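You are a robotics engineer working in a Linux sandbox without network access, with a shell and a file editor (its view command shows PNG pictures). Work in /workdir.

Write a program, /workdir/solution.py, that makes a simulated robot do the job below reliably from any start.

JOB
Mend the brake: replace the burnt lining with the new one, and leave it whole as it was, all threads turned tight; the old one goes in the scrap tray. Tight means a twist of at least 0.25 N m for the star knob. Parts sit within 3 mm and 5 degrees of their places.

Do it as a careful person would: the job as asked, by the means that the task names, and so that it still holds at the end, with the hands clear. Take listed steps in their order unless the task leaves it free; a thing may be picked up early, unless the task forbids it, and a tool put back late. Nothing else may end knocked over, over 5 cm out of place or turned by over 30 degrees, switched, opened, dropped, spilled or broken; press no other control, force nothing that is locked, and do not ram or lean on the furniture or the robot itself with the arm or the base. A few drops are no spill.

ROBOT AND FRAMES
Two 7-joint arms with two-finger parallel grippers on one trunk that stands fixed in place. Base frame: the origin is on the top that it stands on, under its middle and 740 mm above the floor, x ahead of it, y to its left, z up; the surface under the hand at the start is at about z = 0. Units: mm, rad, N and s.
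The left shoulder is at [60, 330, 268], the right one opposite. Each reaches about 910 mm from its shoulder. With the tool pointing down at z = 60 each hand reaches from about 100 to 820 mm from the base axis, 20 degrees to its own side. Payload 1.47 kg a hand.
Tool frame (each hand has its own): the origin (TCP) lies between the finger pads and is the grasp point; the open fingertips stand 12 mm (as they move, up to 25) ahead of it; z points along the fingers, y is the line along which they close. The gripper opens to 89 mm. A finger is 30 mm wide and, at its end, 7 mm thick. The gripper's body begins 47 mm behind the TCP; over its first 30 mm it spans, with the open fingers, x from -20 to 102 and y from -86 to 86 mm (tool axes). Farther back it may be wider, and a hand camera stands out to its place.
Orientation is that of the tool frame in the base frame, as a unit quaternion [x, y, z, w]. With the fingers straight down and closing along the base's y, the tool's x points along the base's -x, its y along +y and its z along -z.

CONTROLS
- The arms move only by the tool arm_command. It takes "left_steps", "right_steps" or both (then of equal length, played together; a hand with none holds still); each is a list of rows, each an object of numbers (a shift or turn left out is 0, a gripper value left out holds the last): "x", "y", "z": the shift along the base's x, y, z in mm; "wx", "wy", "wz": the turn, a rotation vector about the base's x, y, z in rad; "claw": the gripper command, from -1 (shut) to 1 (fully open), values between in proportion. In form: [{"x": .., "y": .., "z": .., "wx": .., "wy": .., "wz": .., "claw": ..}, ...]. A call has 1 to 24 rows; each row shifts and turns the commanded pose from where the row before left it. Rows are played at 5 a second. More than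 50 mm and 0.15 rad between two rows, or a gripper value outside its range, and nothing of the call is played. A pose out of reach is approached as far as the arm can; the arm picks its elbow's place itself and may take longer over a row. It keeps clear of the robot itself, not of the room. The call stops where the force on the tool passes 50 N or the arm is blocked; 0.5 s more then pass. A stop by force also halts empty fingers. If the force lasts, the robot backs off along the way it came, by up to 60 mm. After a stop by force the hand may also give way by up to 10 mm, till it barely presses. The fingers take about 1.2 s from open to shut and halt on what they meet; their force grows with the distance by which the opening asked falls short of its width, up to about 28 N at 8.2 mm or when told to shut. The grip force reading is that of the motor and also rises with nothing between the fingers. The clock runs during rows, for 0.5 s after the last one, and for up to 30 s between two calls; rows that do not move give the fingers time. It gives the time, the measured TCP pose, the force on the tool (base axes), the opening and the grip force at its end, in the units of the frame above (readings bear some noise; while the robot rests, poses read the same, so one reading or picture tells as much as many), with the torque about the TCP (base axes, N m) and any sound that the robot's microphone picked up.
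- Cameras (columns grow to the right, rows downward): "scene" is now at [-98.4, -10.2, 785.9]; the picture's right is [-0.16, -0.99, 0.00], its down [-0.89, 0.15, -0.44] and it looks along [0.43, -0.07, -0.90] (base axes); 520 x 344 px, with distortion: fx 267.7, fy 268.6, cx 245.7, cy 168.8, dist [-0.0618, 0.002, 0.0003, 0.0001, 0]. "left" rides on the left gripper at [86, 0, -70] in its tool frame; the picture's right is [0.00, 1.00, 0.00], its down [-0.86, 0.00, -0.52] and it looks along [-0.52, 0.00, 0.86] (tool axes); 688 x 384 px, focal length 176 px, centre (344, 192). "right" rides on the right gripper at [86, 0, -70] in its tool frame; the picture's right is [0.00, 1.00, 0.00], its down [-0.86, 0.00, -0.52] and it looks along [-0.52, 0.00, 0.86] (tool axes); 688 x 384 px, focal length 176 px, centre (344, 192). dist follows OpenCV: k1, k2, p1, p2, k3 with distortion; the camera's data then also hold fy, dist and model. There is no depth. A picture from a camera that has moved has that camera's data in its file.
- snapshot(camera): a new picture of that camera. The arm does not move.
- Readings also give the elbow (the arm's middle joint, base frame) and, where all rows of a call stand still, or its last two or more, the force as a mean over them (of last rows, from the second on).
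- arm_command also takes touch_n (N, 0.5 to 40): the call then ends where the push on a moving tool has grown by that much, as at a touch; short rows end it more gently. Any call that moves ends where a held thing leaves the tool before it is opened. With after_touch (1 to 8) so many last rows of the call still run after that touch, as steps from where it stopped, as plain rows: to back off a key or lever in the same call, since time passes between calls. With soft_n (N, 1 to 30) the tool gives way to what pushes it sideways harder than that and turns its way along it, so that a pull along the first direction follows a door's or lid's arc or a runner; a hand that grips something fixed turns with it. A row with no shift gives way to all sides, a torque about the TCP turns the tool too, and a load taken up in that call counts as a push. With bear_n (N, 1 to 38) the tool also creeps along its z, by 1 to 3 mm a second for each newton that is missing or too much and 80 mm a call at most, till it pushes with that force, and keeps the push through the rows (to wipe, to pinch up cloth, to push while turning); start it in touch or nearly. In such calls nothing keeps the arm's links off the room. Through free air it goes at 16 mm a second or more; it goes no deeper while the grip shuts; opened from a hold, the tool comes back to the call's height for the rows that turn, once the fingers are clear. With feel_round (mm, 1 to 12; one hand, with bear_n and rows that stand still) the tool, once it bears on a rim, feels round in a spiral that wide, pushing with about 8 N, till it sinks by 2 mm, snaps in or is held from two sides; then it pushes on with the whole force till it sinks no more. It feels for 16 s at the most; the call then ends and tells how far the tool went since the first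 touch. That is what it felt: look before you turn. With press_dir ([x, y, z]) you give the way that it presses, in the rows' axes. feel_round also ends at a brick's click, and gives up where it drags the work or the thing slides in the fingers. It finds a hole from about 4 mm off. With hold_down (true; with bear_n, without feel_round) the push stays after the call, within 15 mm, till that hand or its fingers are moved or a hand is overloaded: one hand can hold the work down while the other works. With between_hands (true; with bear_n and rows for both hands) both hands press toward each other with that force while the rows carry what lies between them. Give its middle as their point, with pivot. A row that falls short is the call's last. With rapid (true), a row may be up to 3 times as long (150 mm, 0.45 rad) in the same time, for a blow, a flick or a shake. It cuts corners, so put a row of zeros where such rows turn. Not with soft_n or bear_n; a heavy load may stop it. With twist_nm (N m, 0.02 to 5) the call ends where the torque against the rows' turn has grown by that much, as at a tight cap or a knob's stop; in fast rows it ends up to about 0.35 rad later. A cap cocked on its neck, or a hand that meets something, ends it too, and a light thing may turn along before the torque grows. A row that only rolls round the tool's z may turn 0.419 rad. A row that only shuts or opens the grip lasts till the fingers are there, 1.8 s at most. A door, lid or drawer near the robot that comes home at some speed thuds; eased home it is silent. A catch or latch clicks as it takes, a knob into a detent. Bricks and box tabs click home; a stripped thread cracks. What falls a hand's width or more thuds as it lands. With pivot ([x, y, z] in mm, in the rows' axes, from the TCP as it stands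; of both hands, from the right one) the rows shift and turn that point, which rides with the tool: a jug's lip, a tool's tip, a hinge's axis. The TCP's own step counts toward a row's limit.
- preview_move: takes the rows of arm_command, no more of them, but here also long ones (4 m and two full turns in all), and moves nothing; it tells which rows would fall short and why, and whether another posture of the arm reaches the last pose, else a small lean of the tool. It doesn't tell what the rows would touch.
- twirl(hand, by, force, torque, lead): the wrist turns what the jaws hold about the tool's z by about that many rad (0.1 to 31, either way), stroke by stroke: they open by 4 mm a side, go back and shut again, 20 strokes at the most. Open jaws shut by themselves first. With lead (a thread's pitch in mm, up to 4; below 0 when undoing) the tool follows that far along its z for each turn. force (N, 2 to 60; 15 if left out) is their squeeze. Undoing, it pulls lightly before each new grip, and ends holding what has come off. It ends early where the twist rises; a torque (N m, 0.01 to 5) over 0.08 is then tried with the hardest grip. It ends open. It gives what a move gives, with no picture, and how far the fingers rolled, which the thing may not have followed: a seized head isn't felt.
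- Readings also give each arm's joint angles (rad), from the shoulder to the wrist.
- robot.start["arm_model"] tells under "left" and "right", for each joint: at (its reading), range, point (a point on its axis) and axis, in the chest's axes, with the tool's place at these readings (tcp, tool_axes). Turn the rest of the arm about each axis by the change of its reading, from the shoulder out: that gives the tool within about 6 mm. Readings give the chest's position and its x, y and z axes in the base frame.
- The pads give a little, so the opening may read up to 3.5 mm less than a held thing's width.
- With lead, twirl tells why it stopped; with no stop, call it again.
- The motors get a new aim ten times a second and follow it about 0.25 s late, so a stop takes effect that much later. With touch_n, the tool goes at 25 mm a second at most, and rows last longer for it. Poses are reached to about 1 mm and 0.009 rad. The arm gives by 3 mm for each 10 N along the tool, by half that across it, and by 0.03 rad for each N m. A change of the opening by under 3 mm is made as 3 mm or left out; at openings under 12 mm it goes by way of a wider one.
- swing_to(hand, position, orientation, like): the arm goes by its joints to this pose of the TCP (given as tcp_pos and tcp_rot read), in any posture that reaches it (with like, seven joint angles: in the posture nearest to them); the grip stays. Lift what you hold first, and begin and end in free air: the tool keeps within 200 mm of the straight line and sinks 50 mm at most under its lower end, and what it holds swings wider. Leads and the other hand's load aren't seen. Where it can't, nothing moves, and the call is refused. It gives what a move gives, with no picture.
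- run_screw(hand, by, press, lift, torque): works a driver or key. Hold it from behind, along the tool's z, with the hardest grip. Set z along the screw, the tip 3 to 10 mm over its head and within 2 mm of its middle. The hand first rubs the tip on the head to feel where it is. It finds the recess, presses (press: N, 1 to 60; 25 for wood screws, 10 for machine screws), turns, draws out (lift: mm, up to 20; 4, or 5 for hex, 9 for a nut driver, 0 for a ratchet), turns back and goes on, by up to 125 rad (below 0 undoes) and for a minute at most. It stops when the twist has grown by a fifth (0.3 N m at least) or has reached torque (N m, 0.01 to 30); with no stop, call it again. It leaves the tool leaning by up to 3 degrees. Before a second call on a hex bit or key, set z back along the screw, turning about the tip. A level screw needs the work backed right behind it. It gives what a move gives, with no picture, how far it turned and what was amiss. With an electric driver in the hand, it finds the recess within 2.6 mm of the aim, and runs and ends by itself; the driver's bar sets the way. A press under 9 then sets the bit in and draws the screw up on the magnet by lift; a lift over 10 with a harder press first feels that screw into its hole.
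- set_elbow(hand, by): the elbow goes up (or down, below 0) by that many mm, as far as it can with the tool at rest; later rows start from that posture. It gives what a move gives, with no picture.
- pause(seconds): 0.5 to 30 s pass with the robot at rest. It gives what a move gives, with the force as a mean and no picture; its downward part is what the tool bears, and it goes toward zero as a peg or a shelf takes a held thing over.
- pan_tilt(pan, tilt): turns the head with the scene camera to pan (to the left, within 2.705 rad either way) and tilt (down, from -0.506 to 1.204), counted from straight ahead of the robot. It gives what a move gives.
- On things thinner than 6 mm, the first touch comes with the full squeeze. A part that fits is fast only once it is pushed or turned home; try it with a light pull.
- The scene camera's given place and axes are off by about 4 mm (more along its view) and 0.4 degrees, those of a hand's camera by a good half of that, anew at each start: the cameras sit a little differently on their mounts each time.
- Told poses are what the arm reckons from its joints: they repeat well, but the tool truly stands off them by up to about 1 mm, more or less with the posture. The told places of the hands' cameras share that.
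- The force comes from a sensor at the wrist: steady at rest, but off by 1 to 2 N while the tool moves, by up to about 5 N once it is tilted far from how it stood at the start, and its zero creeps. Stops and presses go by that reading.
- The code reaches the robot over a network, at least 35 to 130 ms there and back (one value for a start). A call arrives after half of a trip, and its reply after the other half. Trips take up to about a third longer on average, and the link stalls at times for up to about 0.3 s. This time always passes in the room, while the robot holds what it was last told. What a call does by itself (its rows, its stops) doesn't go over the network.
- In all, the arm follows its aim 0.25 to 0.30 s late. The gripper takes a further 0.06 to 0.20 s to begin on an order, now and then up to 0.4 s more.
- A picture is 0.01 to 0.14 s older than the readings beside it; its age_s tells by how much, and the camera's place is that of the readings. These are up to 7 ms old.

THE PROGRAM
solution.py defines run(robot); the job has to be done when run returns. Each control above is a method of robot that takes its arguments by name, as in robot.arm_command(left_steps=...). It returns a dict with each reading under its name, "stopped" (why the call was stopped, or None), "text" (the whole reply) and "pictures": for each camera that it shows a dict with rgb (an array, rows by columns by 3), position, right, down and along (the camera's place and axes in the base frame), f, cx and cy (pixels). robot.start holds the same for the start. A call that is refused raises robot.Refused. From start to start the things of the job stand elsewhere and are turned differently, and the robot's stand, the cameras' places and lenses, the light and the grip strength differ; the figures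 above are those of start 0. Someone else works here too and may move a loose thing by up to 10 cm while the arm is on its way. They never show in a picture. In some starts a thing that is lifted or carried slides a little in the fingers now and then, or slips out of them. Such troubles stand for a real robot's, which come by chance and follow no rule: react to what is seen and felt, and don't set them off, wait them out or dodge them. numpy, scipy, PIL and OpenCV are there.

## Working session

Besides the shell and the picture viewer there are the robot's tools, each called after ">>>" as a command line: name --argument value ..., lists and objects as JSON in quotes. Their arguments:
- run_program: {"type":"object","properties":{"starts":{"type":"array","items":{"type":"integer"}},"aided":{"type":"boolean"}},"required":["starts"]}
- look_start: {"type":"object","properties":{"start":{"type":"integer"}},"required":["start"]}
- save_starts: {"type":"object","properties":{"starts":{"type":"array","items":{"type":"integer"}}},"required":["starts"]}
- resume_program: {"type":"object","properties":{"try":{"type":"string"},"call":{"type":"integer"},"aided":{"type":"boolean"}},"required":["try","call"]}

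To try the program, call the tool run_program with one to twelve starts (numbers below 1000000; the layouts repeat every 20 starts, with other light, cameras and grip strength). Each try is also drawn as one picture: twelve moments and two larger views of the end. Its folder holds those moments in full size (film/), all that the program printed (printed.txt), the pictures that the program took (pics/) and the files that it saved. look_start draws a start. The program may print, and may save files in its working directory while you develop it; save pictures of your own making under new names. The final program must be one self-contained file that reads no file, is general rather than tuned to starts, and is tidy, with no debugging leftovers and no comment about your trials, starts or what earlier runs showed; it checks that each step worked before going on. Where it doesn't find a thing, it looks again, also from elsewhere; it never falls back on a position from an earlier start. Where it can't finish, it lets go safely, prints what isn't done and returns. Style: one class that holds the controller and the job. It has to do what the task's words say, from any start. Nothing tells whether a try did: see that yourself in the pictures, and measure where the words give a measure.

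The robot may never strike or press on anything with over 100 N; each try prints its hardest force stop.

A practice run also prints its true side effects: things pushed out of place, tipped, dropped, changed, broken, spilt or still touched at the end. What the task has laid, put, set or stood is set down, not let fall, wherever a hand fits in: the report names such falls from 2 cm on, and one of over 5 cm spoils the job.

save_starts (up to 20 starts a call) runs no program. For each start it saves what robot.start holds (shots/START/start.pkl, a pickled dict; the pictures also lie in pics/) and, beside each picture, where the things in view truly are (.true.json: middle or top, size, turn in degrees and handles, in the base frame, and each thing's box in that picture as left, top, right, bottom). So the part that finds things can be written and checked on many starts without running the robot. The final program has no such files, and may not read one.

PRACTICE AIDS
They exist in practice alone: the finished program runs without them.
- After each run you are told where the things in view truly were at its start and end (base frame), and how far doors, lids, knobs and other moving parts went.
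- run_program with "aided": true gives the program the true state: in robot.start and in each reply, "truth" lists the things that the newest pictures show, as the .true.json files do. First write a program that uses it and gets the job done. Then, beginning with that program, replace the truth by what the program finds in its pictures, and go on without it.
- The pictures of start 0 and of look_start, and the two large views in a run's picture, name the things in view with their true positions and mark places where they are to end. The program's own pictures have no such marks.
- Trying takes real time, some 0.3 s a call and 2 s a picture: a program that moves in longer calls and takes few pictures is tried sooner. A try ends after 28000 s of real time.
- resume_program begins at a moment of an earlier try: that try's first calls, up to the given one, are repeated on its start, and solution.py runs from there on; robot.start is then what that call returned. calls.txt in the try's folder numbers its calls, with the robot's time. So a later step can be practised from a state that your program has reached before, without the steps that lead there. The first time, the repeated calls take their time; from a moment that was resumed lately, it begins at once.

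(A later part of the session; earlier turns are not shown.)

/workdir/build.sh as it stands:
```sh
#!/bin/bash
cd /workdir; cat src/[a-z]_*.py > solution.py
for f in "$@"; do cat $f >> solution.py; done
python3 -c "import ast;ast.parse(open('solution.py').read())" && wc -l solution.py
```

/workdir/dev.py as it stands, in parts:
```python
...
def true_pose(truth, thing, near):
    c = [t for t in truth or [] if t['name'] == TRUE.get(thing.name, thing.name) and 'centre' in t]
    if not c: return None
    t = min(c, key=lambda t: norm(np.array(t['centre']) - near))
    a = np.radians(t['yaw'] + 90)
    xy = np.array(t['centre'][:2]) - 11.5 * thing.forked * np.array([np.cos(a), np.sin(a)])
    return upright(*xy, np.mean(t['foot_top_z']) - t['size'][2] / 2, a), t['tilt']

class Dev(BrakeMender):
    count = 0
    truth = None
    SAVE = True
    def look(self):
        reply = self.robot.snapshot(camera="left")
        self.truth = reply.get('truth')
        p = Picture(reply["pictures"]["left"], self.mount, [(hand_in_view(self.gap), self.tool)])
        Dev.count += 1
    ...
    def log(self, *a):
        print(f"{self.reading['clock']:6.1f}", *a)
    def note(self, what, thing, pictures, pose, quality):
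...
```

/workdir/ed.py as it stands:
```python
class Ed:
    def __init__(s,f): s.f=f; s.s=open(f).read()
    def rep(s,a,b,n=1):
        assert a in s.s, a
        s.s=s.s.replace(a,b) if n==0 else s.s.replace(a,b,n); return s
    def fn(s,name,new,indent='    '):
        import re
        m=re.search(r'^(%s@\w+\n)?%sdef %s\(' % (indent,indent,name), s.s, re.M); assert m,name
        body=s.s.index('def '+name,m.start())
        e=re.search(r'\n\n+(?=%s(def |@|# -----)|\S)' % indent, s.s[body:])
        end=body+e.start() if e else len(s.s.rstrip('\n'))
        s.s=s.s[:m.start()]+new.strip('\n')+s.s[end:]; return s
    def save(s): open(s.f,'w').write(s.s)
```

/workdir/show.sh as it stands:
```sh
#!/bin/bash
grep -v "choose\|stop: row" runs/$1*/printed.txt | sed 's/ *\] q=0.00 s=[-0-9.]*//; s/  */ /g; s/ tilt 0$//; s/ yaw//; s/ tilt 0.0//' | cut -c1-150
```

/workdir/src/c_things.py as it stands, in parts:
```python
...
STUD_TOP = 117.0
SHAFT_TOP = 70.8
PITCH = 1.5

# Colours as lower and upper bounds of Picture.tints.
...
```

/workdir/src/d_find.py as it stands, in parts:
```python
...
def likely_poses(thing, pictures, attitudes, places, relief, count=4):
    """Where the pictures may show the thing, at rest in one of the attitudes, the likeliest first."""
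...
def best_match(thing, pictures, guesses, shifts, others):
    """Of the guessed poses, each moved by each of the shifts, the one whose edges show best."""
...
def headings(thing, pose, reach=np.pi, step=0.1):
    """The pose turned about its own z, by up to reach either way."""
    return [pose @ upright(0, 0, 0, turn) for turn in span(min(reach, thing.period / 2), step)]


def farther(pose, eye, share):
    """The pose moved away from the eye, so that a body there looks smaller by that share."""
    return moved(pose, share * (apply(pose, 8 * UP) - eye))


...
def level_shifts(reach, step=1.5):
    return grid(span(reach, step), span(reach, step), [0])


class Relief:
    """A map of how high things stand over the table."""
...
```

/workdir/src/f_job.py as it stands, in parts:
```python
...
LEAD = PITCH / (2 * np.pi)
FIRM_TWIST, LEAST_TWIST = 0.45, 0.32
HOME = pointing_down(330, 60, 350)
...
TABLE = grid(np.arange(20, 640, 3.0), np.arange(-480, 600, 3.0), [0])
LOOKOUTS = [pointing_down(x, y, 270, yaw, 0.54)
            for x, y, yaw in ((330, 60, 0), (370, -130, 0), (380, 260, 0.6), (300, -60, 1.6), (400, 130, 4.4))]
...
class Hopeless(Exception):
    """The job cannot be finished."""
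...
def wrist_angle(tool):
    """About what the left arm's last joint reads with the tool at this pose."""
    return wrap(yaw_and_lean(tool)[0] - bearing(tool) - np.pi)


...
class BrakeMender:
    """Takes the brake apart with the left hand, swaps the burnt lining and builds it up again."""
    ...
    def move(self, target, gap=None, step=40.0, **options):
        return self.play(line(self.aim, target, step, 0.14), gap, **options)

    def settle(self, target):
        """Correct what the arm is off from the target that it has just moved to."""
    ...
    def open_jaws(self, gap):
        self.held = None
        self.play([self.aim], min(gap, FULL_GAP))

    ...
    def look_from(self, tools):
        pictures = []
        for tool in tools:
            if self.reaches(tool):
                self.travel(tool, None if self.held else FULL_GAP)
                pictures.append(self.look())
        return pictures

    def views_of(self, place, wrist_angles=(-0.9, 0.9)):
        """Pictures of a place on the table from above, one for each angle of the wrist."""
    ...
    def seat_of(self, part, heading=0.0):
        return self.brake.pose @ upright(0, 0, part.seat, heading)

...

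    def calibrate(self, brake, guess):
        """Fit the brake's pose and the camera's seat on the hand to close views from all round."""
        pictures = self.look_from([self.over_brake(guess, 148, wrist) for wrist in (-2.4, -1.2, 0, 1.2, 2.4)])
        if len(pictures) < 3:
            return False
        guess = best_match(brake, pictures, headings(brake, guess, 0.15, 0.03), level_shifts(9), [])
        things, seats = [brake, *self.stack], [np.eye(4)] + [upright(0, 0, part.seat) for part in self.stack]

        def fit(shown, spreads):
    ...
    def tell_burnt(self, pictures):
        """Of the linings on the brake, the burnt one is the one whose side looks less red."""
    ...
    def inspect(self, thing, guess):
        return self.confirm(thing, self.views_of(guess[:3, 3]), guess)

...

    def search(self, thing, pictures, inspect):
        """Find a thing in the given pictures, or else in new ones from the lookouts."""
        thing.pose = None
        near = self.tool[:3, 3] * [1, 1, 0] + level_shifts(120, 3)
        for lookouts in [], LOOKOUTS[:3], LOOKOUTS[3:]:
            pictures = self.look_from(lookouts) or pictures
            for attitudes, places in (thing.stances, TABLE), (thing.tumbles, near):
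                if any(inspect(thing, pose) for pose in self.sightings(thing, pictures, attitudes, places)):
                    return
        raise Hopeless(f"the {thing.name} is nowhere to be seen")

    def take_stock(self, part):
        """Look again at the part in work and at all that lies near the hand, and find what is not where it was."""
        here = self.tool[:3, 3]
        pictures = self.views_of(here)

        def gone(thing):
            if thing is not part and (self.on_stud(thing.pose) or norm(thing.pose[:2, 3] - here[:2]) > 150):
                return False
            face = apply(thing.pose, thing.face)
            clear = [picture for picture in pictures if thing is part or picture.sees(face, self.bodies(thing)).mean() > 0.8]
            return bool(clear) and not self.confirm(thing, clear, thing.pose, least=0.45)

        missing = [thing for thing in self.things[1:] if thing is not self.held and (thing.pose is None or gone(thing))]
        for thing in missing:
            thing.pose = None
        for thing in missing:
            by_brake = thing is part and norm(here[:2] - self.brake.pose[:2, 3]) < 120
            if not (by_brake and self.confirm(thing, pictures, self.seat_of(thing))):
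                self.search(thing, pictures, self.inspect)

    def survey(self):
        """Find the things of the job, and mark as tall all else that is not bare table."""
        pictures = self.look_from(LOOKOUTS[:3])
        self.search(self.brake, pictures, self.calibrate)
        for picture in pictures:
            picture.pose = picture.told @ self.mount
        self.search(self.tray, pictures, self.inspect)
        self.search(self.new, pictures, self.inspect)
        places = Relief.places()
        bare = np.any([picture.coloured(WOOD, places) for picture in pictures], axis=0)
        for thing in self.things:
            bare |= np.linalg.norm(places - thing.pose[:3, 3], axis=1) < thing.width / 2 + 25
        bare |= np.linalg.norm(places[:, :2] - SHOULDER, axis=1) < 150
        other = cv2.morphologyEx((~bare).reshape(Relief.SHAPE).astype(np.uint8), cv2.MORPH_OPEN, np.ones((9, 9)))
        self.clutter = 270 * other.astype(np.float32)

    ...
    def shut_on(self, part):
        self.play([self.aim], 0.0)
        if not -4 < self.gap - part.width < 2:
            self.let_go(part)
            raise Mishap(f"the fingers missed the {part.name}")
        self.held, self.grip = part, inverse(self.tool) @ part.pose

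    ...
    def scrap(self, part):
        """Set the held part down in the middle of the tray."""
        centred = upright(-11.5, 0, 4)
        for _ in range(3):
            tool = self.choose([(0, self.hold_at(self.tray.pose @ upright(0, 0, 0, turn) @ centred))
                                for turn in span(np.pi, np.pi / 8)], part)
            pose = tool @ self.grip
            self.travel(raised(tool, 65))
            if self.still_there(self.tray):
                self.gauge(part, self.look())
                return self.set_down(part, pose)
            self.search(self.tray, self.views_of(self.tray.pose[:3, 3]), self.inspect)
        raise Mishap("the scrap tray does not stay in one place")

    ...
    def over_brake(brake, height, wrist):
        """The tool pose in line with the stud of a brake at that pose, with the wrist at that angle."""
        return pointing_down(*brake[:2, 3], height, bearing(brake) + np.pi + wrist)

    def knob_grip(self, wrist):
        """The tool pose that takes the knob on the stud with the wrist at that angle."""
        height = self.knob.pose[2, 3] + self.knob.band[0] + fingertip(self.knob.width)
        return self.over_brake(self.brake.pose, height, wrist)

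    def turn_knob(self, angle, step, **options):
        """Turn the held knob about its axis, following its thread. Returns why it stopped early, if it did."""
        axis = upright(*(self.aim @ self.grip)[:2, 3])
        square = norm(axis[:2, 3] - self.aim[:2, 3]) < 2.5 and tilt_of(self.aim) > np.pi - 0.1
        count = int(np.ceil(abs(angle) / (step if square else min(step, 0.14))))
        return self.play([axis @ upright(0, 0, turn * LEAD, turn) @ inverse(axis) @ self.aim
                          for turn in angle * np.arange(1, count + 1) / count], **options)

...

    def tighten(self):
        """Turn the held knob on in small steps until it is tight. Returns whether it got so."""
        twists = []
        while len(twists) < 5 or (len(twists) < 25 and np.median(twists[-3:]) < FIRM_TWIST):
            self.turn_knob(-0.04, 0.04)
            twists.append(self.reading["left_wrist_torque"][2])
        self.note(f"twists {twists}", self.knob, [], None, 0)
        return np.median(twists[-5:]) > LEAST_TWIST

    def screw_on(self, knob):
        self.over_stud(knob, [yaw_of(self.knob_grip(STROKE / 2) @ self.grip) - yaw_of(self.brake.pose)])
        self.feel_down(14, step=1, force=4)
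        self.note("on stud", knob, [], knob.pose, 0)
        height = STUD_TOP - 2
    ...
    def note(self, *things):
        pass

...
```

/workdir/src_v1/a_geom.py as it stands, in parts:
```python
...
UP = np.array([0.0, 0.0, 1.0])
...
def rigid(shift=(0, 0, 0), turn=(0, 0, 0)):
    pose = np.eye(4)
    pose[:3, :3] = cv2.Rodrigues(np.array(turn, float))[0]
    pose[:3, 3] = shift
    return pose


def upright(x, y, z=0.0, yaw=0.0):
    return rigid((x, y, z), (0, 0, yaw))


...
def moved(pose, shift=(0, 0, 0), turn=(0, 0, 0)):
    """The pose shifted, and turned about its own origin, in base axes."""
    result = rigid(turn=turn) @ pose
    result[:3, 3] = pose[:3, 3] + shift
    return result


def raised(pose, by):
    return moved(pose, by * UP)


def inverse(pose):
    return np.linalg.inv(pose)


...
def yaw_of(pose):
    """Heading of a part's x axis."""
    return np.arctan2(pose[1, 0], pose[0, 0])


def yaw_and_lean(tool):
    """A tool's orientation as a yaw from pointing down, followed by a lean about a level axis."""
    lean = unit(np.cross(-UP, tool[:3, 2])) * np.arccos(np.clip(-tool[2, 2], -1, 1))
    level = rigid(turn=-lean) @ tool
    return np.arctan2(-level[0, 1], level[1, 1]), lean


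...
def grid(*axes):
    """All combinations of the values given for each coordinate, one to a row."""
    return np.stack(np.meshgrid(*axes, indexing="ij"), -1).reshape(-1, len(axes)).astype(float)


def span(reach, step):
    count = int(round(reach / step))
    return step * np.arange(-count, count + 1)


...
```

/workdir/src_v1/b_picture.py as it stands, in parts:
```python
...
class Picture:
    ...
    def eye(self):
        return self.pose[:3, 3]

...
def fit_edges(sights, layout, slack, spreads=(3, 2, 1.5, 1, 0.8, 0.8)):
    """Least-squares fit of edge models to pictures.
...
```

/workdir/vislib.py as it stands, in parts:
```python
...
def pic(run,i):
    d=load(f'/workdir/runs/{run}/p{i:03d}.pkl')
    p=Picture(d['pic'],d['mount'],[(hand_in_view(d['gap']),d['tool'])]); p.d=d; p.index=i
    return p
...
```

```bash
cd /workdir && python3 - <<'EOF'
from ed import Ed
e=Ed('src/f_job.py')
e.fn('calibrate','''
    def fit_brake(self, pictures, guess, spreads, knob_turn=None):
        """Fit the whole brake and the camera's seat on the hand to pictures. Returns both poses and how well they fit.

        The knob counts only once its heading on the brake is known.
        """
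        things = [self.brake, *self.stack]
        seats = [np.eye(4)] + [upright(0, 0, part.seat, (knob_turn or 0) * (part is self.knob)) for part in self.stack]
        bodies = [(thing.solids, guess @ seat) for thing, seat in zip(things, seats)]
        pairs = [(picture, i) for picture in pictures for i in range(len(things) - (knob_turn is None))]
        start = inverse(pictures[0].told) @ pictures[0].pose

        def poses(values):
            return moved(guess, values[6:9], values[9] * UP), start @ rigid(values[:3], values[3:6])

        def layout(values):
            base, mount = poses(values)
            cameras = [picture.told @ mount for picture, _ in pairs]
            return [(camera, farther(base @ seats[i], camera[:3, 3], values[10 + i])) for camera, (_, i) in zip(cameras, pairs)]

        values, quality = fit_edges([(picture, things[i].solids, bodies[:i] + bodies[i + 1:]) for picture, i in pairs],
                                    layout, [3, 3, 3, 0.006, 0.006, 0.006, 3, 3, 0.05, 0.05] + [0.002] * len(things), spreads)
        for picture in pictures:
            picture.pose = picture.told @ start
        return *poses(values), quality

    def calibrate(self, guess):
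        """Fit the brake's pose and the camera's seat on the hand to close views from all round."""
        pictures = self.look_from([self.over_brake(guess, 148, wrist) for wrist in (-2.4, -1.2, 0, 1.2, 2.4)])
        if len(pictures) < 3:
            return False
        guess = best_match(self.brake, pictures, headings(self.brake, guess, 0.15, 0.03), level_shifts(9), [])
        guess, mount, _ = self.fit_brake(pictures, guess, (5, 4, 3, 2, 1.5, 1))
        for picture in pictures:
            picture.pose = picture.told @ mount
        knob = best_match(self.knob, pictures, headings(self.knob, raised(guess, self.knob.seat), step=0.03),
                          grid([0], [0], span(3, 0.5)), [])
        base, mount, quality = self.fit_brake(pictures, guess, (1.5, 1, 0.8, 0.8), yaw_of(knob) - yaw_of(guess))
        self.note("calibrate", self.brake, pictures, base, quality)
        if quality > 0.55:
            self.mount, self.brake.pose = mount, base
            for part in self.stack:
                part.pose = self.seat_of(part, (yaw_of(knob) - yaw_of(guess)) * (part is self.knob))
            self.tell_burnt(pictures)
        return quality > 0.55

    def find_brake(self):
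        """Look over the table until the brake is found. Returns the pictures."""
        pictures, half_turn = [], upright(PLATE_MIDDLE * 2, 0, 0, np.pi)
        for lookouts in LOOKOUTS[:3], LOOKOUTS[3:]:
            pictures += self.look_from(lookouts)
            guesses = likely_poses(self.brake, pictures, self.brake.stances, TABLE, Relief(self.clutter, []), 3)
            fits = [self.fit_brake(pictures, guess @ twin, (4, 3, 2, 1.5, 1, 0.8))
                    for guess in guesses for twin in (np.eye(4), half_turn)]
            for pose, _, quality in sorted(fits, key=lambda fit: -fit[2]):
                self.note("sighting", self.brake, pictures, pose, quality)
                if quality > 0.55 and self.calibrate(pose):
                    return pictures
        raise Hopeless("the brake is nowhere to be seen")
''')
e.rep('''        pictures = self.look_from(LOOKOUTS[:3])
        self.search(self.brake, pictures, self.calibrate)
''','''        pictures = self.find_brake()
''')
e.rep('self.search(self.tray, pictures, self.inspect)','self.search(self.tray, pictures)').rep('self.search(self.new, pictures, self.inspect)','self.search(self.new, pictures)')
e.rep('self.search(thing, pictures, self.inspect)','self.search(thing, pictures)').rep("self.views_of(self.tray.pose[:3, 3]), self.inspect)","self.views_of(self.tray.pose[:3, 3]))")
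e.rep('def search(self, thing, pictures, inspect):','def search(self, thing, pictures):').rep('any(inspect(thing, pose)','any(self.inspect(thing, pose)')
e.save()
Ed('src/c_things.py').rep('SHAFT_TOP = 70.8\n','SHAFT_TOP = 70.8\nPLATE_MIDDLE = 8.1\n').save()
EOF
cat > tmp/t1.py <<'EOF'
import sys,time
sys.path.insert(0,'/workdir')
from vislib import *
exec(open('/workdir/src/f_job.py').read())
class R: start=dict(left_tcp_pos=[0,0,0],left_tcp_rot=[0,1,0,0])
def job(run):
    b=BrakeMender(R()); pics=[pic(run,i) for i in (1,2,3)]; t=time.process_time()
    true=[x for p in pics for x in p.d['truth'] if x['name']=='star knob'][0]['centre']
    guesses = likely_poses(b.brake, pics, b.brake.stances, TABLE, Relief(b.clutter, []), 3)
    fits=[b.fit_brake(pics, g@tw,(4,3,2,1.5,1,0.8)) for g in guesses for tw in (np.eye(4),upright(16.2,0,0,np.pi))]
    out=f'{run} '
    for pose,m,q in sorted(fits,key=lambda f:-f[2])[:4]: out+=f' | {q:.2f} {np.round(pose[:2,3]-true[:2])} {np.degrees(yaw_of(pose)):.0f}'
    return out+f' {time.process_time()-t:.0f}s'
from multiprocessing import Pool
runs=[os.path.basename(f) for f in sorted(glob.glob('/workdir/runs/02[45]_*'))]
with Pool(os.cpu_count()) as p:
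    for o in p.map(job,runs): print(o)
EOF
nproc; OMP_NUM_THREADS=1 python3 tmp/t1.py
```

```text
2
024_start0  | 0.74 [1. 1.] 0 | 0.47 [18. -0.] -180 | 0.31 [194.  10.] -1 | 0.28 [213.  11.] 175 12s
024_start1  | 0.77 [-2.  0.] 0 | 0.47 [14.  1.] -180 | 0.28 [225.  26.] 89 | 0.21 [226.  44.] -91 12s
024_start2  | 0.61 [-1. -0.] 0 | 0.39 [14.  1.] 180 | 0.22 [ 199. -203.] -1 | 0.18 [ 215. -202.] 179 12s
024_start3  | 0.81 [-2.  0.] 0 | 0.52 [13.  0.] -180 | 0.27 [ 284. -297.] -176 | 0.26 [ 5. 98.] -157 13s
025_start20  | 0.69 [-1. -0.] 0 | 0.45 [15. -1.] -180 | 0.30 [224.  13.] -2 | 0.26 [239.  10.] 179 17s
025_start21  | 0.69 [0. 1.] 0 | 0.37 [17.  1.] -180 | 0.24 [263.  19.] -18 | 0.19 [278.  14.] 161 16s
025_start22  | 0.81 [-1. -0.] 0 | 0.55 [15. -1.] -180 | 0.29 [ 193. -206.] 8 | 0.25 [ 211. -203.] -173 13s
025_start23  | 0.80 [-0. -1.] 0 | 0.49 [16. -0.] -180 | 0.28 [216.  18.] -79 | 0.26 [219.   1.] 101 21s
025_start24  | 0.69 [-2.  2.] 0 | 0.40 [13.  2.] -180 | 0.25 [ 195. -153.] -12 | 0.22 [210. -66.] -18 12s
025_start25  | 0.74 [-3. -1.] -0 | 0.44 [13. -1.] 180 | 0.23 [14. 90.] -0 | 0.20 [ 10. -98.] 179 12s
025_start26  | 0.71 [-2.  0.] 0 | 0.45 [12.  0.] -180 | 0.27 [313. -62.] -178 | 0.26 [ 320. -171.] -179 17s
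025_start27  | 0.73 [-1.  1.] 0 | 0.43 [16.  2.] -180 | 0.23 [ 171. -134.] -7 | 0.19 [ 16. -89.] -3 12s
025_start28  | 0.75 [-1.  1.] 0 | 0.45 [14.  1.] -180 | 0.25 [ 249. -116.] -179 | 0.22 [ 232. -115.] 2 12s
025_start29  | 0.70 [-1.  0.] 0 | 0.43 [15.  1.] -180 | 0.31 [183. -29.] -2 | 0.23 [202. -27.] -179 20s
025_start30  | 0.66 [-2.  1.] 0 | 0.34 [15.  0.] -180 | 0.17 [ 315. -111.] -0 | 0.17 [ 333. -110.] -178 14s
025_start31  | 0.73 [-1.  2.] 0 | 0.45 [14.  2.] -180 | 0.22 [ 286. -259.] -174 | 0.20 [267. -72.] -84 13s
```

```bash
cd /workdir && python3 - <<'EOF'
from ed import Ed
e=Ed('src/f_job.py')
e.rep('if quality > 0.55 and self.calibrate','if quality > 0.45 and self.calibrate').rep('quality > 0.55','quality > 0.5',0).save()
e=Ed('dev.py')
e.rep('''        print(f"{self.reading['clock']:6.1f}", *a)''','''        print(f"{self.reading['clock']:6.1f}", *a, file=LOG, flush=True)''')
e.rep('class Dev(BrakeMender):','''LOG = open('log.txt', 'w')
_print = print
def print(*a, **k):
    _print(*a, **k)
    if 'file' not in k: _print(*a, file=LOG, flush=True)

class Dev(BrakeMender):''').save()
EOF
sed -i 's/printed.txt/log.txt/' show.sh
cat > tmp/x2.py <<'EOF'
def run(robot):
    d = Dev(robot)
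    k = d.knob
    d.brake.pose = upright(259.2, 100.1)
    k.pose = upright(259.2, 100.1, 107, np.radians(150.5))
    d.open_jaws(60); d.move(d.knob_grip(wrist_angle(d.tool))); d.settle(d.knob_grip(wrist_angle(d.tool))); d.shut_on(k)
    def st():
        t = true_pose(d.reading.get('truth'), k, k.pose[:3,3])
        return f"{np.degrees(yaw_and_lean(d.tool)[0]):.1f}/{np.degrees(yaw_of(t[0])):.0f}:{d.reading['left_wrist_torque'][2]}"
    out=[st()]
    for i in range(50):
        d.turn_knob(0.02, 0.02); out.append(st())
    print(*out)
    out=[]
    for i in range(60):
        d.turn_knob(-0.02, 0.02); out.append(st())
    print(*out)
EOF
./build.sh dev.py tmp/x2.py
```

```text
1443 solution.py
```

>>> resume_program --try "024_start3" --call 370 --aided true

```text
start 3: the program ran to its end; ended at 709 s after 115 calls; force stops 0; side effects: rb wheel is still touched; picture: runs/026_start3/film.png
truly, at the start (base frame, mm): lining middle [212.0, 223.0, 6.0], turned -65.0 degrees; brake disc middle [260.0, 100.0, 58.0], turned -90.0 degrees; lining middle [272.0, 100.0, 69.0], turned -90.0 degrees; spring plate middle [260.0, 100.0, 91.0], turned -90.0 degrees; star knob middle [260.0, 100.0, 119.0], turned -90.0 degrees; burnt lining middle [272.0, 100.0, 46.0], turned -90.0 degrees; scrap top [214.0, -81.0, 4.0], turned -78.0 degrees; brake leaflet middle [545.0, -25.0, 133.0], turned -79.0 degrees; scrap tray middle [214.0, -81.0, 13.0], turned -78.0 degrees; wrapped toilet roll middle [692.0, 630.0, 49.0], turned -5.0 degrees
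truly, at the end (base frame, mm): lining middle [270.0, 100.0, 46.0], turned -90.0 degrees; brake disc middle [260.0, 100.0, 57.0], turned -90.0 degrees; lining middle [271.0, 100.0, 69.0], turned -90.0 degrees; spring plate middle [260.0, 100.0, 91.0], turned -92.0 degrees; star knob middle [260.0, 100.0, 119.0], turned 58.0 degrees; burnt lining middle [213.0, -82.0, 10.0], turned -168.0 degrees; scrap top [214.0, -81.0, 4.0], turned -78.0 degrees; scrap tray middle [214.0, -81.0, 13.0], turned -78.0 degrees; brake leaflet middle [545.0, -25.0, 133.0], turned -79.0 degrees
-134.5/150:0.18 -134.2/150:-0.31 -133.2/151:-0.49 -132.4/151:-0.55 -131.0/152:-0.31 -129.7/153:-0.38 -128.5/153:-0.36 -127.4/154:-0.36 -126.1/155:-0.38 -124.8/156:-0.42 -123.5/157:-0.07 -122.4/158:-0.12 -121.1/160:-0.18 -120.0/161:-0.29 -119.1/162:-0.26 -117.7/163:-0.27 -116.4/164:-0.23 -115.3/165:-0.01 -114.3/166:-0.2 -112.8/168:0.05 -111.8/169:-0.19 -110.7/170:0.17 -109.7/171:0.08 -108.2/173:-0.15 -107.1/174:-0.15 -106.0/175:-0.15 -105.0/176:-0.13 -103.8/177:-0.13 -102.7/178:-0.12 -101.3/180:-0.13 -100.1/-179:-0.07 -99.0/-178:-0.01 -98.0/-177:-0.11 -96.9/-175:-0.09 -95.8/-174:-0.07 -94.3/-173:-0.07 -93.3/-172:0.07 -92.2/-170:0.05 -91.1/-169:-0.09 -90.2/-168:-0.03 -88.9/-167:0.03 -87.9/-166:-0.08 -86.3/-164:0.07 -85.2/-163:-0.07 -84.1/-162:0.02 -83.2/-161:-0.06 -81.7/-160:-0.06 -80.8/-159:0.02 -79.4/-157:-0.05 -78.4/-156:0.04 -77.4/-155:-0.04
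-78.2/-156:-0.05 -79.3/-157:0.04 -80.2/-158:0.04 -81.6/-159:-0.07 -82.5/-160:0.04 -84.2/-162:-0.05 -85.1/-163:-0.02 -86.1/-164:0.04 -87.6/-165:0.04 -88.5/-166:0.06 -89.7/-167:-0.08 -90.6/-168:0.02 -91.9/-169:0.07 -93.0/-170:0.04 -94.5/-172:-0.09 -95.4/-173:0.05 -96.6/-174:0.08 -97.7/-175:0.04 -98.8/-176:-0.08 -99.8/-177:-0.06 -101.2/-178:-0.02 -102.2/-179:0.1 -103.6/179:0.1 -104.7/178:0.13 -105.6/177:0.13 -107.2/176:-0.02 -108.1/175:-0.12 -109.1/174:0.14 -110.4/173:-0.13 -111.3/172:0.16 -112.4/171:-0.16 -113.8/169:0.2 -115.0/168:0.19 -115.9/167:0.02 -117.2/166:-0.05 -118.3/165:0.26 -119.4/164:0.21 -120.7/163:0.15 -121.6/162:0.31 -122.8/161:0.06 -123.7/160:0.33 -124.7/160:0.28 -126.1/158:0.17 -127.1/158:0.35 -128.3/157:0.43 -129.3/156:0.26 -130.4/155:0.5 -131.6/154:0.38 -132.7/153:0.53 -134.0/152:0.52 -134.8/151:0.44 -136.0/151:0.63 -137.0/150:0.53 -138.1/150:0.53 -139.1/149:0.63 -140.4/149:0.49 -141.5/149:0.57 -142.8/149:0.55 -144.0/149:0.45 -145.3/148:0.39
```

```bash
cd /workdir && python3 - <<'EOF'
from ed import Ed
e=Ed('src/f_job.py')
e.fn('tighten','''
    def tighten(self):
        """Turn the held knob on in small steps until it is tight. Returns whether it got so.

        The grip shudders under a twist, so the second highest reading counts.
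        """
        twists = [0.0, 0.0]
        while len(twists) < 30 and sorted(twists)[-2] < FIRM_TWIST:
            self.turn_knob(-0.04, 0.04)
            twists.append(self.reading["left_wrist_torque"][2])
        self.note(f"twists {twists}", self.knob, [], None, 0)
        return sorted(twists)[-2] > LEAST_TWIST
''')
e.rep('FIRM_TWIST, LEAST_TWIST = 0.45, 0.32','FIRM_TWIST, LEAST_TWIST = 0.42, 0.33').save()
EOF
f() { grep -v "choose\|stop: row" $1 | sed 's/ *\] q=0.00 s=[-0-9.]*//; s/  */ /g; s/ tilt 0$//; s/ yaw//; s/ tilt 0.0//' | cut -c1-150; }
f runs/024_start1/printed.txt | awk '$1>280 && $1<425 || /Trying/'; echo; f runs/024_start3/printed.txt | awk '($1>195 && $1<250) || ($1>385 && $1<450) || /Trying/'
```

```text
 283.4 confirm scrap tray [26] q=0.87 s=-0.0 [ 454.1 -218.4 -0. ] 17.2 | err [ 0.1 -0.4 -0. ] 0.2
 283.4 gauge burnt lining [27] q=0.82 s=0.4 [ 449.9 -205.9 68.6] -73.1 tilt 0.5 | err [ 0.2 -0.9 0.6] -0.1
 288.6 down burnt lining [ [ 450.2 -206.9 4.6] -72.6 tilt 0.2 | err [ 0.6 -0.9 0.6] 0.4 tilt 0 F [0.0, 0.2, 0.2] T [0.02, -0.04, 0.0]
 290.9 confirm burnt lining [28] q=0.72 s=-0.1 [ 449.6 -206. 3.9] -72.1 | err [-0.1 0. -0.1] 0.9
 290.9 TAKE new lining
 295.6 confirm new lining [29] q=0.78 s=0.2 [289.7 201.1 -0. ] 150.1 | err [ 0.6 -0.3 -0. ] -0.9
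Trying again: the fingers missed the new lining.
 304.8 TAKE_STOCK new lining
 312.4 confirm new lining [30, 31] q=0.06 s=-0.0 [295.1 205.3 -0. ] -98.9 | err [ 12.3 -65.3 -0. ] 121.1
 312.4 SEARCH new lining
 312.4 sighting new lining [30, 31] q=0.87 s=-0.0 [282.6 270.3 0. ] 139.5 | err [-0.2 -0.3 0. ] -0.5
 322.1 confirm new lining [32, 33] q=0.93 s=0.1 [283.4 270.5 -0. ] 140.1 | err [ 0.5 -0.1 -0. ] 0.1
 322.1 TAKE new lining
 322.1 UNWIND
 340.1 confirm new lining [34] q=0.74 s=0.4 [282.9 270.8 -0. ] 139.7 | err [ 0.1 0.2 -0. ] -0.3
 347.6 THREAD_ON new lining
Trying again: the new lining slipped out of the fingers.
 350.9 TAKE_STOCK new lining
 359.0 confirm new lining [35, 36] q=0.02 s=0.1 [309.7 50.7 40. ] 179.5 | err [101.2 102.7 40. ] 179.5
 359.0 SEARCH new lining
 359.0 sighting new lining [35, 36] q=0.89 s=0.0 [291.1 188. -0. ] 82.5 | err [-0.3 0.4 -0. ] 0.5
 359.0 sighting new lining [35, 36] q=0.38 s=0.0 [145.9 289.1 -0. ] 106.0 | err [-145.5 101.5 -0. ] 24.0
 368.9 confirm new lining [37, 38] q=0.92 s=0.4 [290.8 188. -0. ] 82.1 | err [-0.6 0.3 -0. ] 0.1
 368.9 TAKE new lining
 373.7 confirm new lining [39] q=0.80 s=0.2 [290.7 188.5 -0. ] 81.4 | err [-0.7 0.9 -0. ] -0.6
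 381.2 THREAD_ON new lining
 385.7 gauge new lining [40] q=0.71 s=0.5 [308.5 50.4 131.2] 0.8 tilt 0.3 | err [-0. 0.4 0.2] 0.8
 385.7 base brake [40] q=0.70 s=-0.0 [309.8 50. 0. ] 0.0
 388.7 aligned new lining [ [309.4 50.8 122.7] 0.3 tilt 0.3 | err [-0.1 -0.2 0.2] 0.3 tilt 0 F [0.5, -0.3, -1.0] T [0.04, 0.07, -0.01]
 391.8 gauge new lining [41] q=0.69 s=0.3 [310.1 50.4 74.4] 0.2 tilt 0.2 | err [0.6 0.4 0.4] 0.2
 391.8 SLID new lining [41] q=0.80 s=-0.2 [308.1 50.5 72.4] -0.2 tilt 1.3 | err [-1.4 0.5 -1.6] -0.2
 391.8 base brake [41] q=0.51 s=0.0 [309.7 50.3 0. ] 0.0
 394.8 aligned new lining [ [309. 50.6 74.1] 0.3 tilt 0.3 | err [-1.5 0.6 -2.4] 0.3 tilt 2 F [0.1, 0.0, -1.1] T [0.01, 0.02, -0.01]
 398.4 down new lining [ [309. 49.9 46. ] 0.3 tilt 0.2 | err [-1.5 -0.1 -2. ] 0.3 tilt 2 F [0.3, 0.0, -1.2] T [0.0, 0.03, -0.01]
 400.7 confirm new lining [42] q=0.81 s=0.2 [310.4 49.8 40. ] 0.5 | err [0.9 0. 0. ] -0.5
 400.7 TAKE brake disc
 407.7 confirm brake disc [43] q=0.83 s=0.3 [442.3 49.1 -0. ] -67.5 | err [-0.7 0.1 -0. ] 0.5
 415.4 THREAD_ON brake disc
 422.4 gauge brake disc [44] q=0.90 s=0.7 [309.7 50.3 131.4] 90.3 tilt 0.1 | err [0.7 0.3 0.4] 0.3
 422.4 base brake [44] q=0.77 s=0.0 [309.5 50. 0. ] 0.0
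 423.7 aligned brake disc [ [309.7 50. 122.9] 89.8 | err [ 0.7 1. -0.1] 0.8 tilt 0 F [0.3, 0.3, -2.5] T [-0.05, 0.04, -0.01]

 196.3 confirm spring plate [16] q=0.88 s=-0.0 [259.1 99.9 75. ] -3.7 | err [-0.9 -0.1 -0. ] 0.0
 204.9 PARK spring plate
 207.8 gauge spring plate [17] q=0.79 s=0.0 [343.8 -28.9 44.4] -2.2 tilt 0.1 | err [-1.2 0.1 -0.1] 0.0 tilt 1
 212.1 down spring plate [ [344.2 -28.2 0.4] -3.7 tilt 0.1 | err [-0.8 -0.2 -0.1] -0.0 tilt 0 F [0.3, 0.7, -1.2] T [-0.09, 0.05, -0.01]
 214.3 confirm spring plate [18] q=0.86 s=-0.1 [344.4 -28.2 0. ] 0.2 | err [-0.6 -0.2 0. ] 0.0
 214.3 TAKE upper lining
 217.7 confirm upper lining [19] q=0.81 s=0.0 [259.6 100.1 64. ] 0.3 | err [ 0.1 0.1 -0. ] 0.3
Trying again: the upper lining slipped out of the fingers.
 225.7 TAKE_STOCK upper lining
 231.6 confirm new lining [20, 21] q=0.88 s=0.1 [200.4 217.2 -0. ] 26.3 | err [-1.1 -0.9 -0. ] 1.3
 231.6 confirm star knob [20, 21] q=0.89 s=0.0 [324. 231.6 -0. ] -102.6 | err [-1. -0.4 -0. ] 0.4
 231.6 confirm upper lining [20, 21] q=0.84 s=0.2 [259. 98.5 64. ] 2.6 | err [-0.5 -0.1 -0. ] 0.6
 231.6 TAKE upper lining
 237.7 confirm upper lining [22] q=0.82 s=0.1 [259.5 98.9 64.5] 2.4 | err [0. 0.3 0.5] 0.4
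 247.1 PARK upper lining
 387.7 gauge brake disc [41] q=0.83 s=0.6 [258.9 100. 75.1] 0.3 tilt 0.5 | err [-0.1 -0. 0.6] 0.3 tilt 1
 387.7 base brake [41] q=0.60 s=0.0 [259. 100. -0.] 0.1
 387.7 aligned brake disc [ [258.9 100. 75.1] 0.3 tilt 0.5 | err [-0.1 -0. 0.6] 0.3 tilt 1 F [0.3, 0.8, -1.5] T [-0.1, 0.05, -0.03]
 389.9 down brake disc [ [260.1 99.7 68.5] 0.2 tilt 0.6 | err [ 0.1 -0.3 0.5] 0.2 tilt 1 F [1.1, 1.0, -1.7] T [-0.16, -0.01, -0.03]
 390.9 gauge brake disc [42] q=0.84 s=0.4 [258.5 99.5 74.7] -0.2 tilt 0.6 | err [ 0.5 -0.5 0.2] -0.2 tilt 1
 390.9 base brake [42] q=0.59 s=-0.0 [259.1 100. -0. ] 0.1
 392.2 aligned brake disc [ [259.3 100.2 75.3] -0.3 tilt 0.3 | err [0.3 0.2 0.3] -0.3 tilt 0 F [0.3, 1.0, -1.5] T [-0.13, 0.04, -0.02]
 395.6 down brake disc [ [259.8 100. 51.6] -0.2 tilt 0.1 | err [-0.2 -0. 0.6] -0.2 tilt 0 F [0.0, 0.4, -1.5] T [-0.05, -0.01, -0.03]
 397.8 confirm brake disc [43] q=0.81 s=0.1 [259.3 99.8 51. ] 6.1 | err [-0.7 -0.2 -0. ] 6.1
 397.8 TAKE upper lining
 401.3 confirm upper lining [44] q=0.88 s=0.2 [421.1 239.6 -0. ] -19.5 | err [-1.1 -0.3 -0. ] 0.5
Trying again: the fingers missed the upper lining.
 410.0 TAKE_STOCK upper lining
 417.9 confirm upper lining [45, 46] q=0.18 s=0.0 [419.7 234.1 -0. ] -82.8 | err [-49.8 -58.6 -0. ] -58.8
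 417.9 confirm star knob [45, 46] q=0.92 s=0.0 [324.4 230.9 -0. ] -102.9 | err [-0.6 -1.1 -0. ] 0.1
 417.9 SEARCH upper lining
 417.9 sighting upper lining [45, 46] q=0.77 s=-0.0 [468.4 292.8 -0. ] -25.8 | err [-1.1 0.1 -0. ] -1.8
 428.9 confirm upper lining [47, 48] q=0.84 s=0.5 [468.9 291.9 -0. ] -23.4 | err [-0.6 -0.7 -0. ] 0.6
 428.9 TAKE upper lining
 433.1 confirm upper lining [49] q=0.84 s=0.2 [468.6 291.7 -0. ] -23.4 | err [-0.9 -0.9 -0. ] 0.6
 440.4 THREAD_ON upper lining
 444.1 gauge upper lining [50] q=0.79 s=0.2 [259.3 100.5 130.8] -0.4 tilt 0.4 | err [-0.2 -0.7 -0.2] 0.6
 444.1 base brake [50] q=0.79 s=-0.0 [259.3 100. -0. ] 0.1
 447.0 aligned upper lining [ [259.8 99.9 122.3] -0.0 tilt 0.3 | err [ 0.3 -0.1 -0.2] -0.0 tilt 0 F [0.6, 0.8, -0.4] T [-0.11, 0.09, -0.01]
 449.9 gauge upper lining [51] q=0.79 s=0.2 [259.8 99.5 75. ] -0.4 tilt 0.3 | err [-0.7 -0.5 -0. ] -0.4
 449.9 base brake [51] q=0.55 s=0.0 [259. 100. -0.] 0.1
```

```bash
cd /workdir && ./build.sh dev.py
```

```text
1429 solution.py
```

>>> run_program --starts '[2,5,12,14,17,18,19,8,15,10]' --aided true

```text
start 2: the program ran to its end; ended at 654 s after 359 calls; force stops 0; side effects: none; picture: runs/027_start2/film.png
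truly, at the start (base frame, mm): lining middle [125.0, 180.0, 6.0], turned -51.0 degrees; brake disc middle [260.0, 150.0, 58.0], turned -90.0 degrees; lining middle [272.0, 150.0, 69.0], turned -90.0 degrees; spring plate middle [260.0, 150.0, 91.0], turned -90.0 degrees; star knob middle [260.0, 150.0, 119.0], turned -90.0 degrees; burnt lining middle [272.0, 150.0, 46.0], turned -90.0 degrees; scrap top [187.0, 0.0, 4.0], turned -121.0 degrees; brake leaflet middle [522.0, 94.0, 133.0], turned -91.0 degrees; scrap tray middle [187.0, 0.0, 13.0], turned -121.0 degrees
truly, at the end (base frame, mm): lining middle [270.0, 150.0, 46.0], turned -90.0 degrees; brake disc middle [260.0, 150.0, 57.0], turned -88.0 degrees; lining middle [272.0, 150.0, 69.0], turned -90.0 degrees; spring plate middle [261.0, 150.0, 91.0], turned -128.0 degrees; star knob middle [260.0, 150.0, 119.0], turned 39.0 degrees; burnt lining middle [187.0, -2.0, 10.0], turned 149.0 degrees; scrap top [187.0, 0.0, 4.0], turned -121.0 degrees; brake leaflet middle [522.0, 94.0, 133.0], turned -91.0 degrees; scrap tray middle [187.0, 0.0, 13.0], turned -121.0 degrees
The brake is mended.
mount [0.45 0.43 0.81] [-0.32 -0.05 -0.04] pictures 54 cpu 44

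start 5: the program ran to its end; ended at 576 s after 343 calls; force stops 0; side effects: none; picture: runs/027_start5/film.png
truly, at the start (base frame, mm): lining middle [181.0, 319.0, 6.0], turned -133.0 degrees; brake disc middle [310.0, 100.0, 58.0], turned -90.0 degrees; lining middle [322.0, 100.0, 69.0], turned -90.0 degrees; spring plate middle [310.0, 100.0, 91.0], turned -90.0 degrees; star knob middle [310.0, 100.0, 119.0], turned -90.0 degrees; burnt lining middle [322.0, 100.0, 46.0], turned -90.0 degrees; scrap top [230.0, -153.0, 4.0], turned -104.0 degrees; brake leaflet middle [645.0, 89.0, 133.0], turned -79.0 degrees
truly, at the end (base frame, mm): lining middle [321.0, 100.0, 46.0], turned -90.0 degrees; brake disc middle [310.0, 100.0, 57.0], turned -90.0 degrees; lining middle [321.0, 99.0, 69.0], turned -90.0 degrees; spring plate middle [310.0, 100.0, 91.0], turned -87.0 degrees; star knob middle [310.0, 100.0, 119.0], turned 78.0 degrees; burnt lining middle [231.0, -152.0, 10.0], turned 167.0 degrees; scrap top [230.0, -153.0, 4.0], turned -104.0 degrees; brake leaflet middle [645.0, 89.0, 133.0], turned -79.0 degrees; scrap tray middle [230.0, -153.0, 13.0], turned -104.0 degrees
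The brake is mended.
mount [-0.69 -1.09  0.25] [-0.14 -0.1  -0.06] pictures 51 cpu 40

start 12: the program ran to its end; ended at 638 s after 391 calls; force stops 0; side effects: none; picture: runs/027_start12/film.png
truly, at the start (base frame, mm): lining middle [209.0, 369.0, 6.0], turned -63.0 degrees; brake disc middle [260.0, 50.0, 58.0], turned -90.0 degrees; lining middle [272.0, 50.0, 69.0], turned -90.0 degrees; spring plate middle [260.0, 50.0, 91.0], turned -90.0 degrees; star knob middle [260.0, 50.0, 119.0], turned -90.0 degrees; burnt lining middle [272.0, 50.0, 46.0], turned -90.0 degrees; scrap top [224.0, -209.0, 4.0], turned -113.0 degrees; brake leaflet middle [541.0, -54.0, 133.0], turned -90.0 degrees; scrap tray middle [224.0, -209.0, 13.0], turned -113.0 degrees
truly, at the end (base frame, mm): lining middle [271.0, 50.0, 46.0], turned -89.0 degrees; brake disc middle [260.0, 50.0, 57.0], turned -90.0 degrees; lining middle [271.0, 49.0, 69.0], turned -90.0 degrees; spring plate middle [260.0, 49.0, 91.0], turned -90.0 degrees; star knob middle [260.0, 50.0, 119.0], turned 82.0 degrees; burnt lining middle [223.0, -210.0, 10.0], turned -113.0 degrees; scrap top [224.0, -209.0, 4.0], turned -113.0 degrees; brake leaflet middle [541.0, -54.0, 133.0], turned -90.0 degrees; scrap tray middle [224.0, -209.0, 13.0], turned -113.0 degrees
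Trying again: the upper lining slipped out of the fingers.
Trying again: the upper lining slipped out of the fingers.
The brake is mended.
mount [ 0.46  0.02 -2.8 ] [-0.1  -0.04 -0.04] pictures 60 cpu 46

start 14: the program ran to its end; ended at 590 s after 357 calls; force stops 0; side effects: none; picture: runs/027_start14/film.png
truly, at the start (base frame, mm): lining middle [171.0, 241.0, 6.0], turned 21.0 degrees; brake disc middle [310.0, 50.0, 58.0], turned -90.0 degrees; lining middle [322.0, 50.0, 69.0], turned -90.0 degrees; spring plate middle [310.0, 50.0, 91.0], turned -90.0 degrees; star knob middle [310.0, 50.0, 119.0], turned -90.0 degrees; burnt lining middle [322.0, 50.0, 46.0], turned -90.0 degrees; scrap top [315.0, -266.0, 4.0], turned -111.0 degrees; brake leaflet middle [602.0, -58.0, 133.0], turned -104.0 degrees; scrap tray middle [315.0, -266.0, 13.0], turned -111.0 degrees
truly, at the end (base frame, mm): lining middle [320.0, 50.0, 46.0], turned -89.0 degrees; brake disc middle [310.0, 50.0, 57.0], turned -88.0 degrees; lining middle [321.0, 50.0, 69.0], turned -90.0 degrees; spring plate middle [310.0, 49.0, 91.0], turned -85.0 degrees; star knob middle [310.0, 50.0, 119.0], turned 87.0 degrees; burnt lining middle [315.0, -268.0, 10.0], turned -21.0 degrees; scrap top [315.0, -266.0, 4.0], turned -111.0 degrees; brake leaflet middle [602.0, -58.0, 133.0], turned -104.0 degrees
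Trying again: the burnt lining is not where it was put.
The brake is mended.
mount [2.83 0.23 3.47] [ 0.03  0.14 -0.03] pictures 52 cpu 42

start 17: the program ran to its end; ended at 580 s after 348 calls; force stops 0; side effects: none; picture: runs/027_start17/film.png
truly, at the start (base frame, mm): lining middle [154.0, 241.0, 6.0], turned -36.0 degrees; brake disc middle [310.0, 50.0, 58.0], turned -90.0 degrees; lining middle [322.0, 50.0, 69.0], turned -90.0 degrees; spring plate middle [310.0, 50.0, 91.0], turned -90.0 degrees; star knob middle [310.0, 50.0, 119.0], turned -90.0 degrees; burnt lining middle [322.0, 50.0, 46.0], turned -90.0 degrees; scrap top [214.0, -167.0, 4.0], turned -96.0 degrees; scrap tray middle [214.0, -167.0, 13.0], turned -96.0 degrees; brake leaflet middle [624.0, 61.0, 133.0], turned -103.0 degrees
truly, at the end (base frame, mm): lining middle [320.0, 50.0, 46.0], turned -89.0 degrees; brake disc middle [310.0, 50.0, 57.0], turned -89.0 degrees; lining middle [321.0, 50.0, 69.0], turned -90.0 degrees; spring plate middle [310.0, 49.0, 91.0], turned -104.0 degrees; star knob middle [310.0, 50.0, 119.0], turned 76.0 degrees; burnt lining middle [212.0, -168.0, 10.0], turned -96.0 degrees; scrap top [214.0, -167.0, 4.0], turned -96.0 degrees; brake leaflet middle [624.0, 61.0, 133.0], turned -103.0 degrees; scrap tray middle [214.0, -167.0, 13.0], turned -96.0 degrees
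The brake is mended.
mount [-1.06 -2.29 -1.42] [ 0.14 -0.03 -0.01] pictures 49 cpu 37

start 18: the program ran to its end; ended at 624 s after 367 calls; force stops 0; side effects: none; picture: runs/027_start18/film.png
truly, at the start (base frame, mm): lining middle [200.0, 266.0, 6.0], turned 8.0 degrees; brake disc middle [310.0, 150.0, 58.0], turned -90.0 degrees; lining middle [322.0, 150.0, 69.0], turned -90.0 degrees; spring plate middle [310.0, 150.0, 91.0], turned -90.0 degrees; star knob middle [310.0, 150.0, 119.0], turned -90.0 degrees; burnt lining middle [322.0, 150.0, 46.0], turned -90.0 degrees; scrap top [366.0, -163.0, 4.0], turned -127.0 degrees; brake leaflet middle [582.0, 214.0, 133.0], turned -75.0 degrees; scrap tray middle [366.0, -163.0, 13.0], turned -127.0 degrees
truly, at the end (base frame, mm): lining middle [321.0, 150.0, 46.0], turned -90.0 degrees; brake disc middle [310.0, 150.0, 57.0], turned -90.0 degrees; lining middle [322.0, 151.0, 69.0], turned -90.0 degrees; spring plate middle [309.0, 150.0, 91.0], turned -65.0 degrees; star knob middle [310.0, 150.0, 119.0], turned 74.0 degrees; burnt lining middle [365.0, -164.0, 10.0], turned -128.0 degrees; scrap top [366.0, -163.0, 4.0], turned -127.0 degrees; brake leaflet middle [582.0, 214.0, 133.0], turned -75.0 degrees
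Trying again: the burnt lining is not where it was put.
The brake is mended.
mount [-0.5   1.54  3.07] [ 0.09 -0.03 -0.  ] pictures 54 cpu 46

start 19: the program ran to its end; ended at 610 s after 366 calls; force stops 0; side effects: none; picture: runs/027_start19/film.png
truly, at the start (base frame, mm): lining middle [403.0, 138.0, 6.0], turned -35.0 degrees; brake disc middle [310.0, 150.0, 58.0], turned -90.0 degrees; lining middle [322.0, 150.0, 69.0], turned -90.0 degrees; spring plate middle [310.0, 150.0, 91.0], turned -90.0 degrees; star knob middle [310.0, 150.0, 119.0], turned -90.0 degrees; burnt lining middle [322.0, 150.0, 46.0], turned -90.0 degrees; scrap top [301.0, -140.0, 4.0], turned -114.0 degrees; brake leaflet middle [640.0, 201.0, 133.0], turned -77.0 degrees; scrap tray middle [301.0, -140.0, 13.0], turned -114.0 degrees
truly, at the end (base frame, mm): lining middle [300.0, 144.0, 46.0], turned 120.0 degrees; brake disc middle [310.0, 150.0, 57.0], turned -90.0 degrees; lining middle [322.0, 150.0, 69.0], turned -90.0 degrees; spring plate middle [310.0, 149.0, 91.0], turned -118.0 degrees; star knob middle [310.0, 150.0, 119.0], turned 66.0 degrees; burnt lining middle [302.0, -139.0, 10.0], turned 178.0 degrees; scrap top [301.0, -140.0, 4.0], turned -114.0 degrees; brake leaflet middle [640.0, 201.0, 133.0], turned -77.0 degrees
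Trying again: the new lining sticks.
Trying again: the new lining is not where it was.
Trying again: the brake disc is not where it was.
The brake is mended.
mount [-2.43  0.71  3.37] [-0.25 -0.06  0.04] pictures 59 cpu 45

start 8: the program ran to its end; ended at 526 s after 320 calls; force stops 0; side effects: none; picture: runs/027_start8/film.png
truly, at the start (base frame, mm): lining middle [413.0, 184.0, 6.0], turned -37.0 degrees; brake disc middle [310.0, 50.0, 58.0], turned -90.0 degrees; lining middle [322.0, 50.0, 69.0], turned -90.0 degrees; spring plate middle [310.0, 50.0, 91.0], turned -90.0 degrees; star knob middle [310.0, 50.0, 119.0], turned -90.0 degrees; burnt lining middle [322.0, 50.0, 46.0], turned -90.0 degrees; scrap top [203.0, -200.0, 4.0], turned -129.0 degrees; brake leaflet middle [580.0, 82.0, 133.0], turned -90.0 degrees; scrap tray middle [203.0, -200.0, 13.0], turned -129.0 degrees
truly, at the end (base frame, mm): lining middle [321.0, 50.0, 46.0], turned -91.0 degrees; brake disc middle [310.0, 50.0, 57.0], turned -1.0 degrees; lining middle [321.0, 50.0, 69.0], turned -90.0 degrees; spring plate middle [310.0, 49.0, 91.0], turned -86.0 degrees; star knob middle [310.0, 50.0, 119.0], turned 88.0 degrees; burnt lining middle [203.0, -201.0, 10.0], turned -152.0 degrees; scrap top [203.0, -200.0, 4.0], turned -129.0 degrees; brake leaflet middle [580.0, 82.0, 133.0], turned -90.0 degrees; scrap tray middle [203.0, -200.0, 13.0], turned -129.0 degrees
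The brake is mended.
mount [-1.85 -1.08 -1.41] [0.17 0.08 0.09] pictures 46 cpu 35

start 15: the program ran to its end; ended at 651 s after 408 calls; force stops 0; side effects: none; picture: runs/027_start15/film.png
truly, at the start (base frame, mm): lining middle [451.0, 112.0, 6.0], turned 155.0 degrees; brake disc middle [310.0, 50.0, 58.0], turned -90.0 degrees; lining middle [322.0, 50.0, 69.0], turned -90.0 degrees; spring plate middle [310.0, 50.0, 91.0], turned -90.0 degrees; star knob middle [310.0, 50.0, 119.0], turned -90.0 degrees; burnt lining middle [322.0, 50.0, 46.0], turned -90.0 degrees; scrap top [239.0, -112.0, 4.0], turned -118.0 degrees; scrap tray middle [239.0, -112.0, 13.0], turned -118.0 degrees; brake leaflet middle [659.0, 181.0, 133.0], turned -97.0 degrees
truly, at the end (base frame, mm): lining middle [320.0, 50.0, 46.0], turned -90.0 degrees; brake disc middle [310.0, 50.0, 57.0], turned -1.0 degrees; lining middle [322.0, 49.0, 69.0], turned -90.0 degrees; spring plate middle [310.0, 50.0, 91.0], turned -69.0 degrees; star knob middle [310.0, 50.0, 119.0], turned 80.0 degrees; burnt lining middle [239.0, -113.0, 10.0], turned 152.0 degrees; scrap top [239.0, -112.0, 4.0], turned -118.0 degrees; scrap tray middle [239.0, -112.0, 13.0], turned -118.0 degrees
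Trying again: the fingers missed the new lining.
Trying again: the brake disc does not go down to its seat.
The brake is mended.
mount [-0.65  1.62  2.68] [0.05 0.17 0.1 ] pictures 64 cpu 50

start 10: the program ran to its end; ended at 88 s after 45 calls; force stops 0; side effects: none; picture: runs/027_start10/film.png
truly, at the start (base frame, mm): lining middle [268.0, 143.0, 6.0], turned 127.0 degrees; brake disc middle [310.0, 50.0, 58.0], turned -90.0 degrees; lining middle [322.0, 50.0, 69.0], turned -90.0 degrees; spring plate middle [310.0, 50.0, 91.0], turned -90.0 degrees; star knob middle [310.0, 50.0, 119.0], turned -90.0 degrees; burnt lining middle [322.0, 50.0, 46.0], turned -90.0 degrees; scrap top [202.0, -193.0, 4.0], turned -87.0 degrees; scrap tray middle [202.0, -193.0, 13.0], turned -87.0 degrees
truly, at the end (base frame, mm): lining middle [268.0, 143.0, 6.0], turned 127.0 degrees; brake disc middle [310.0, 50.0, 58.0], turned -90.0 degrees; lining middle [322.0, 50.0, 69.0], turned -90.0 degrees; spring plate middle [310.0, 50.0, 91.0], turned -90.0 degrees; star knob middle [310.0, 50.0, 119.0], turned -90.0 degrees; burnt lining middle [322.0, 50.0, 46.0], turned -90.0 degrees; scrap top [202.0, -193.0, 4.0], turned -87.0 degrees; brake leaflet middle [690.0, -4.0, 133.0], turned -93.0 degrees
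Giving up: the scrap tray is nowhere to be seen. Not done: replace the burnt lining.
mount [-0.24  0.93  0.78] [-0.33 -0.11 -0.1 ] pictures 13 cpu 29
```

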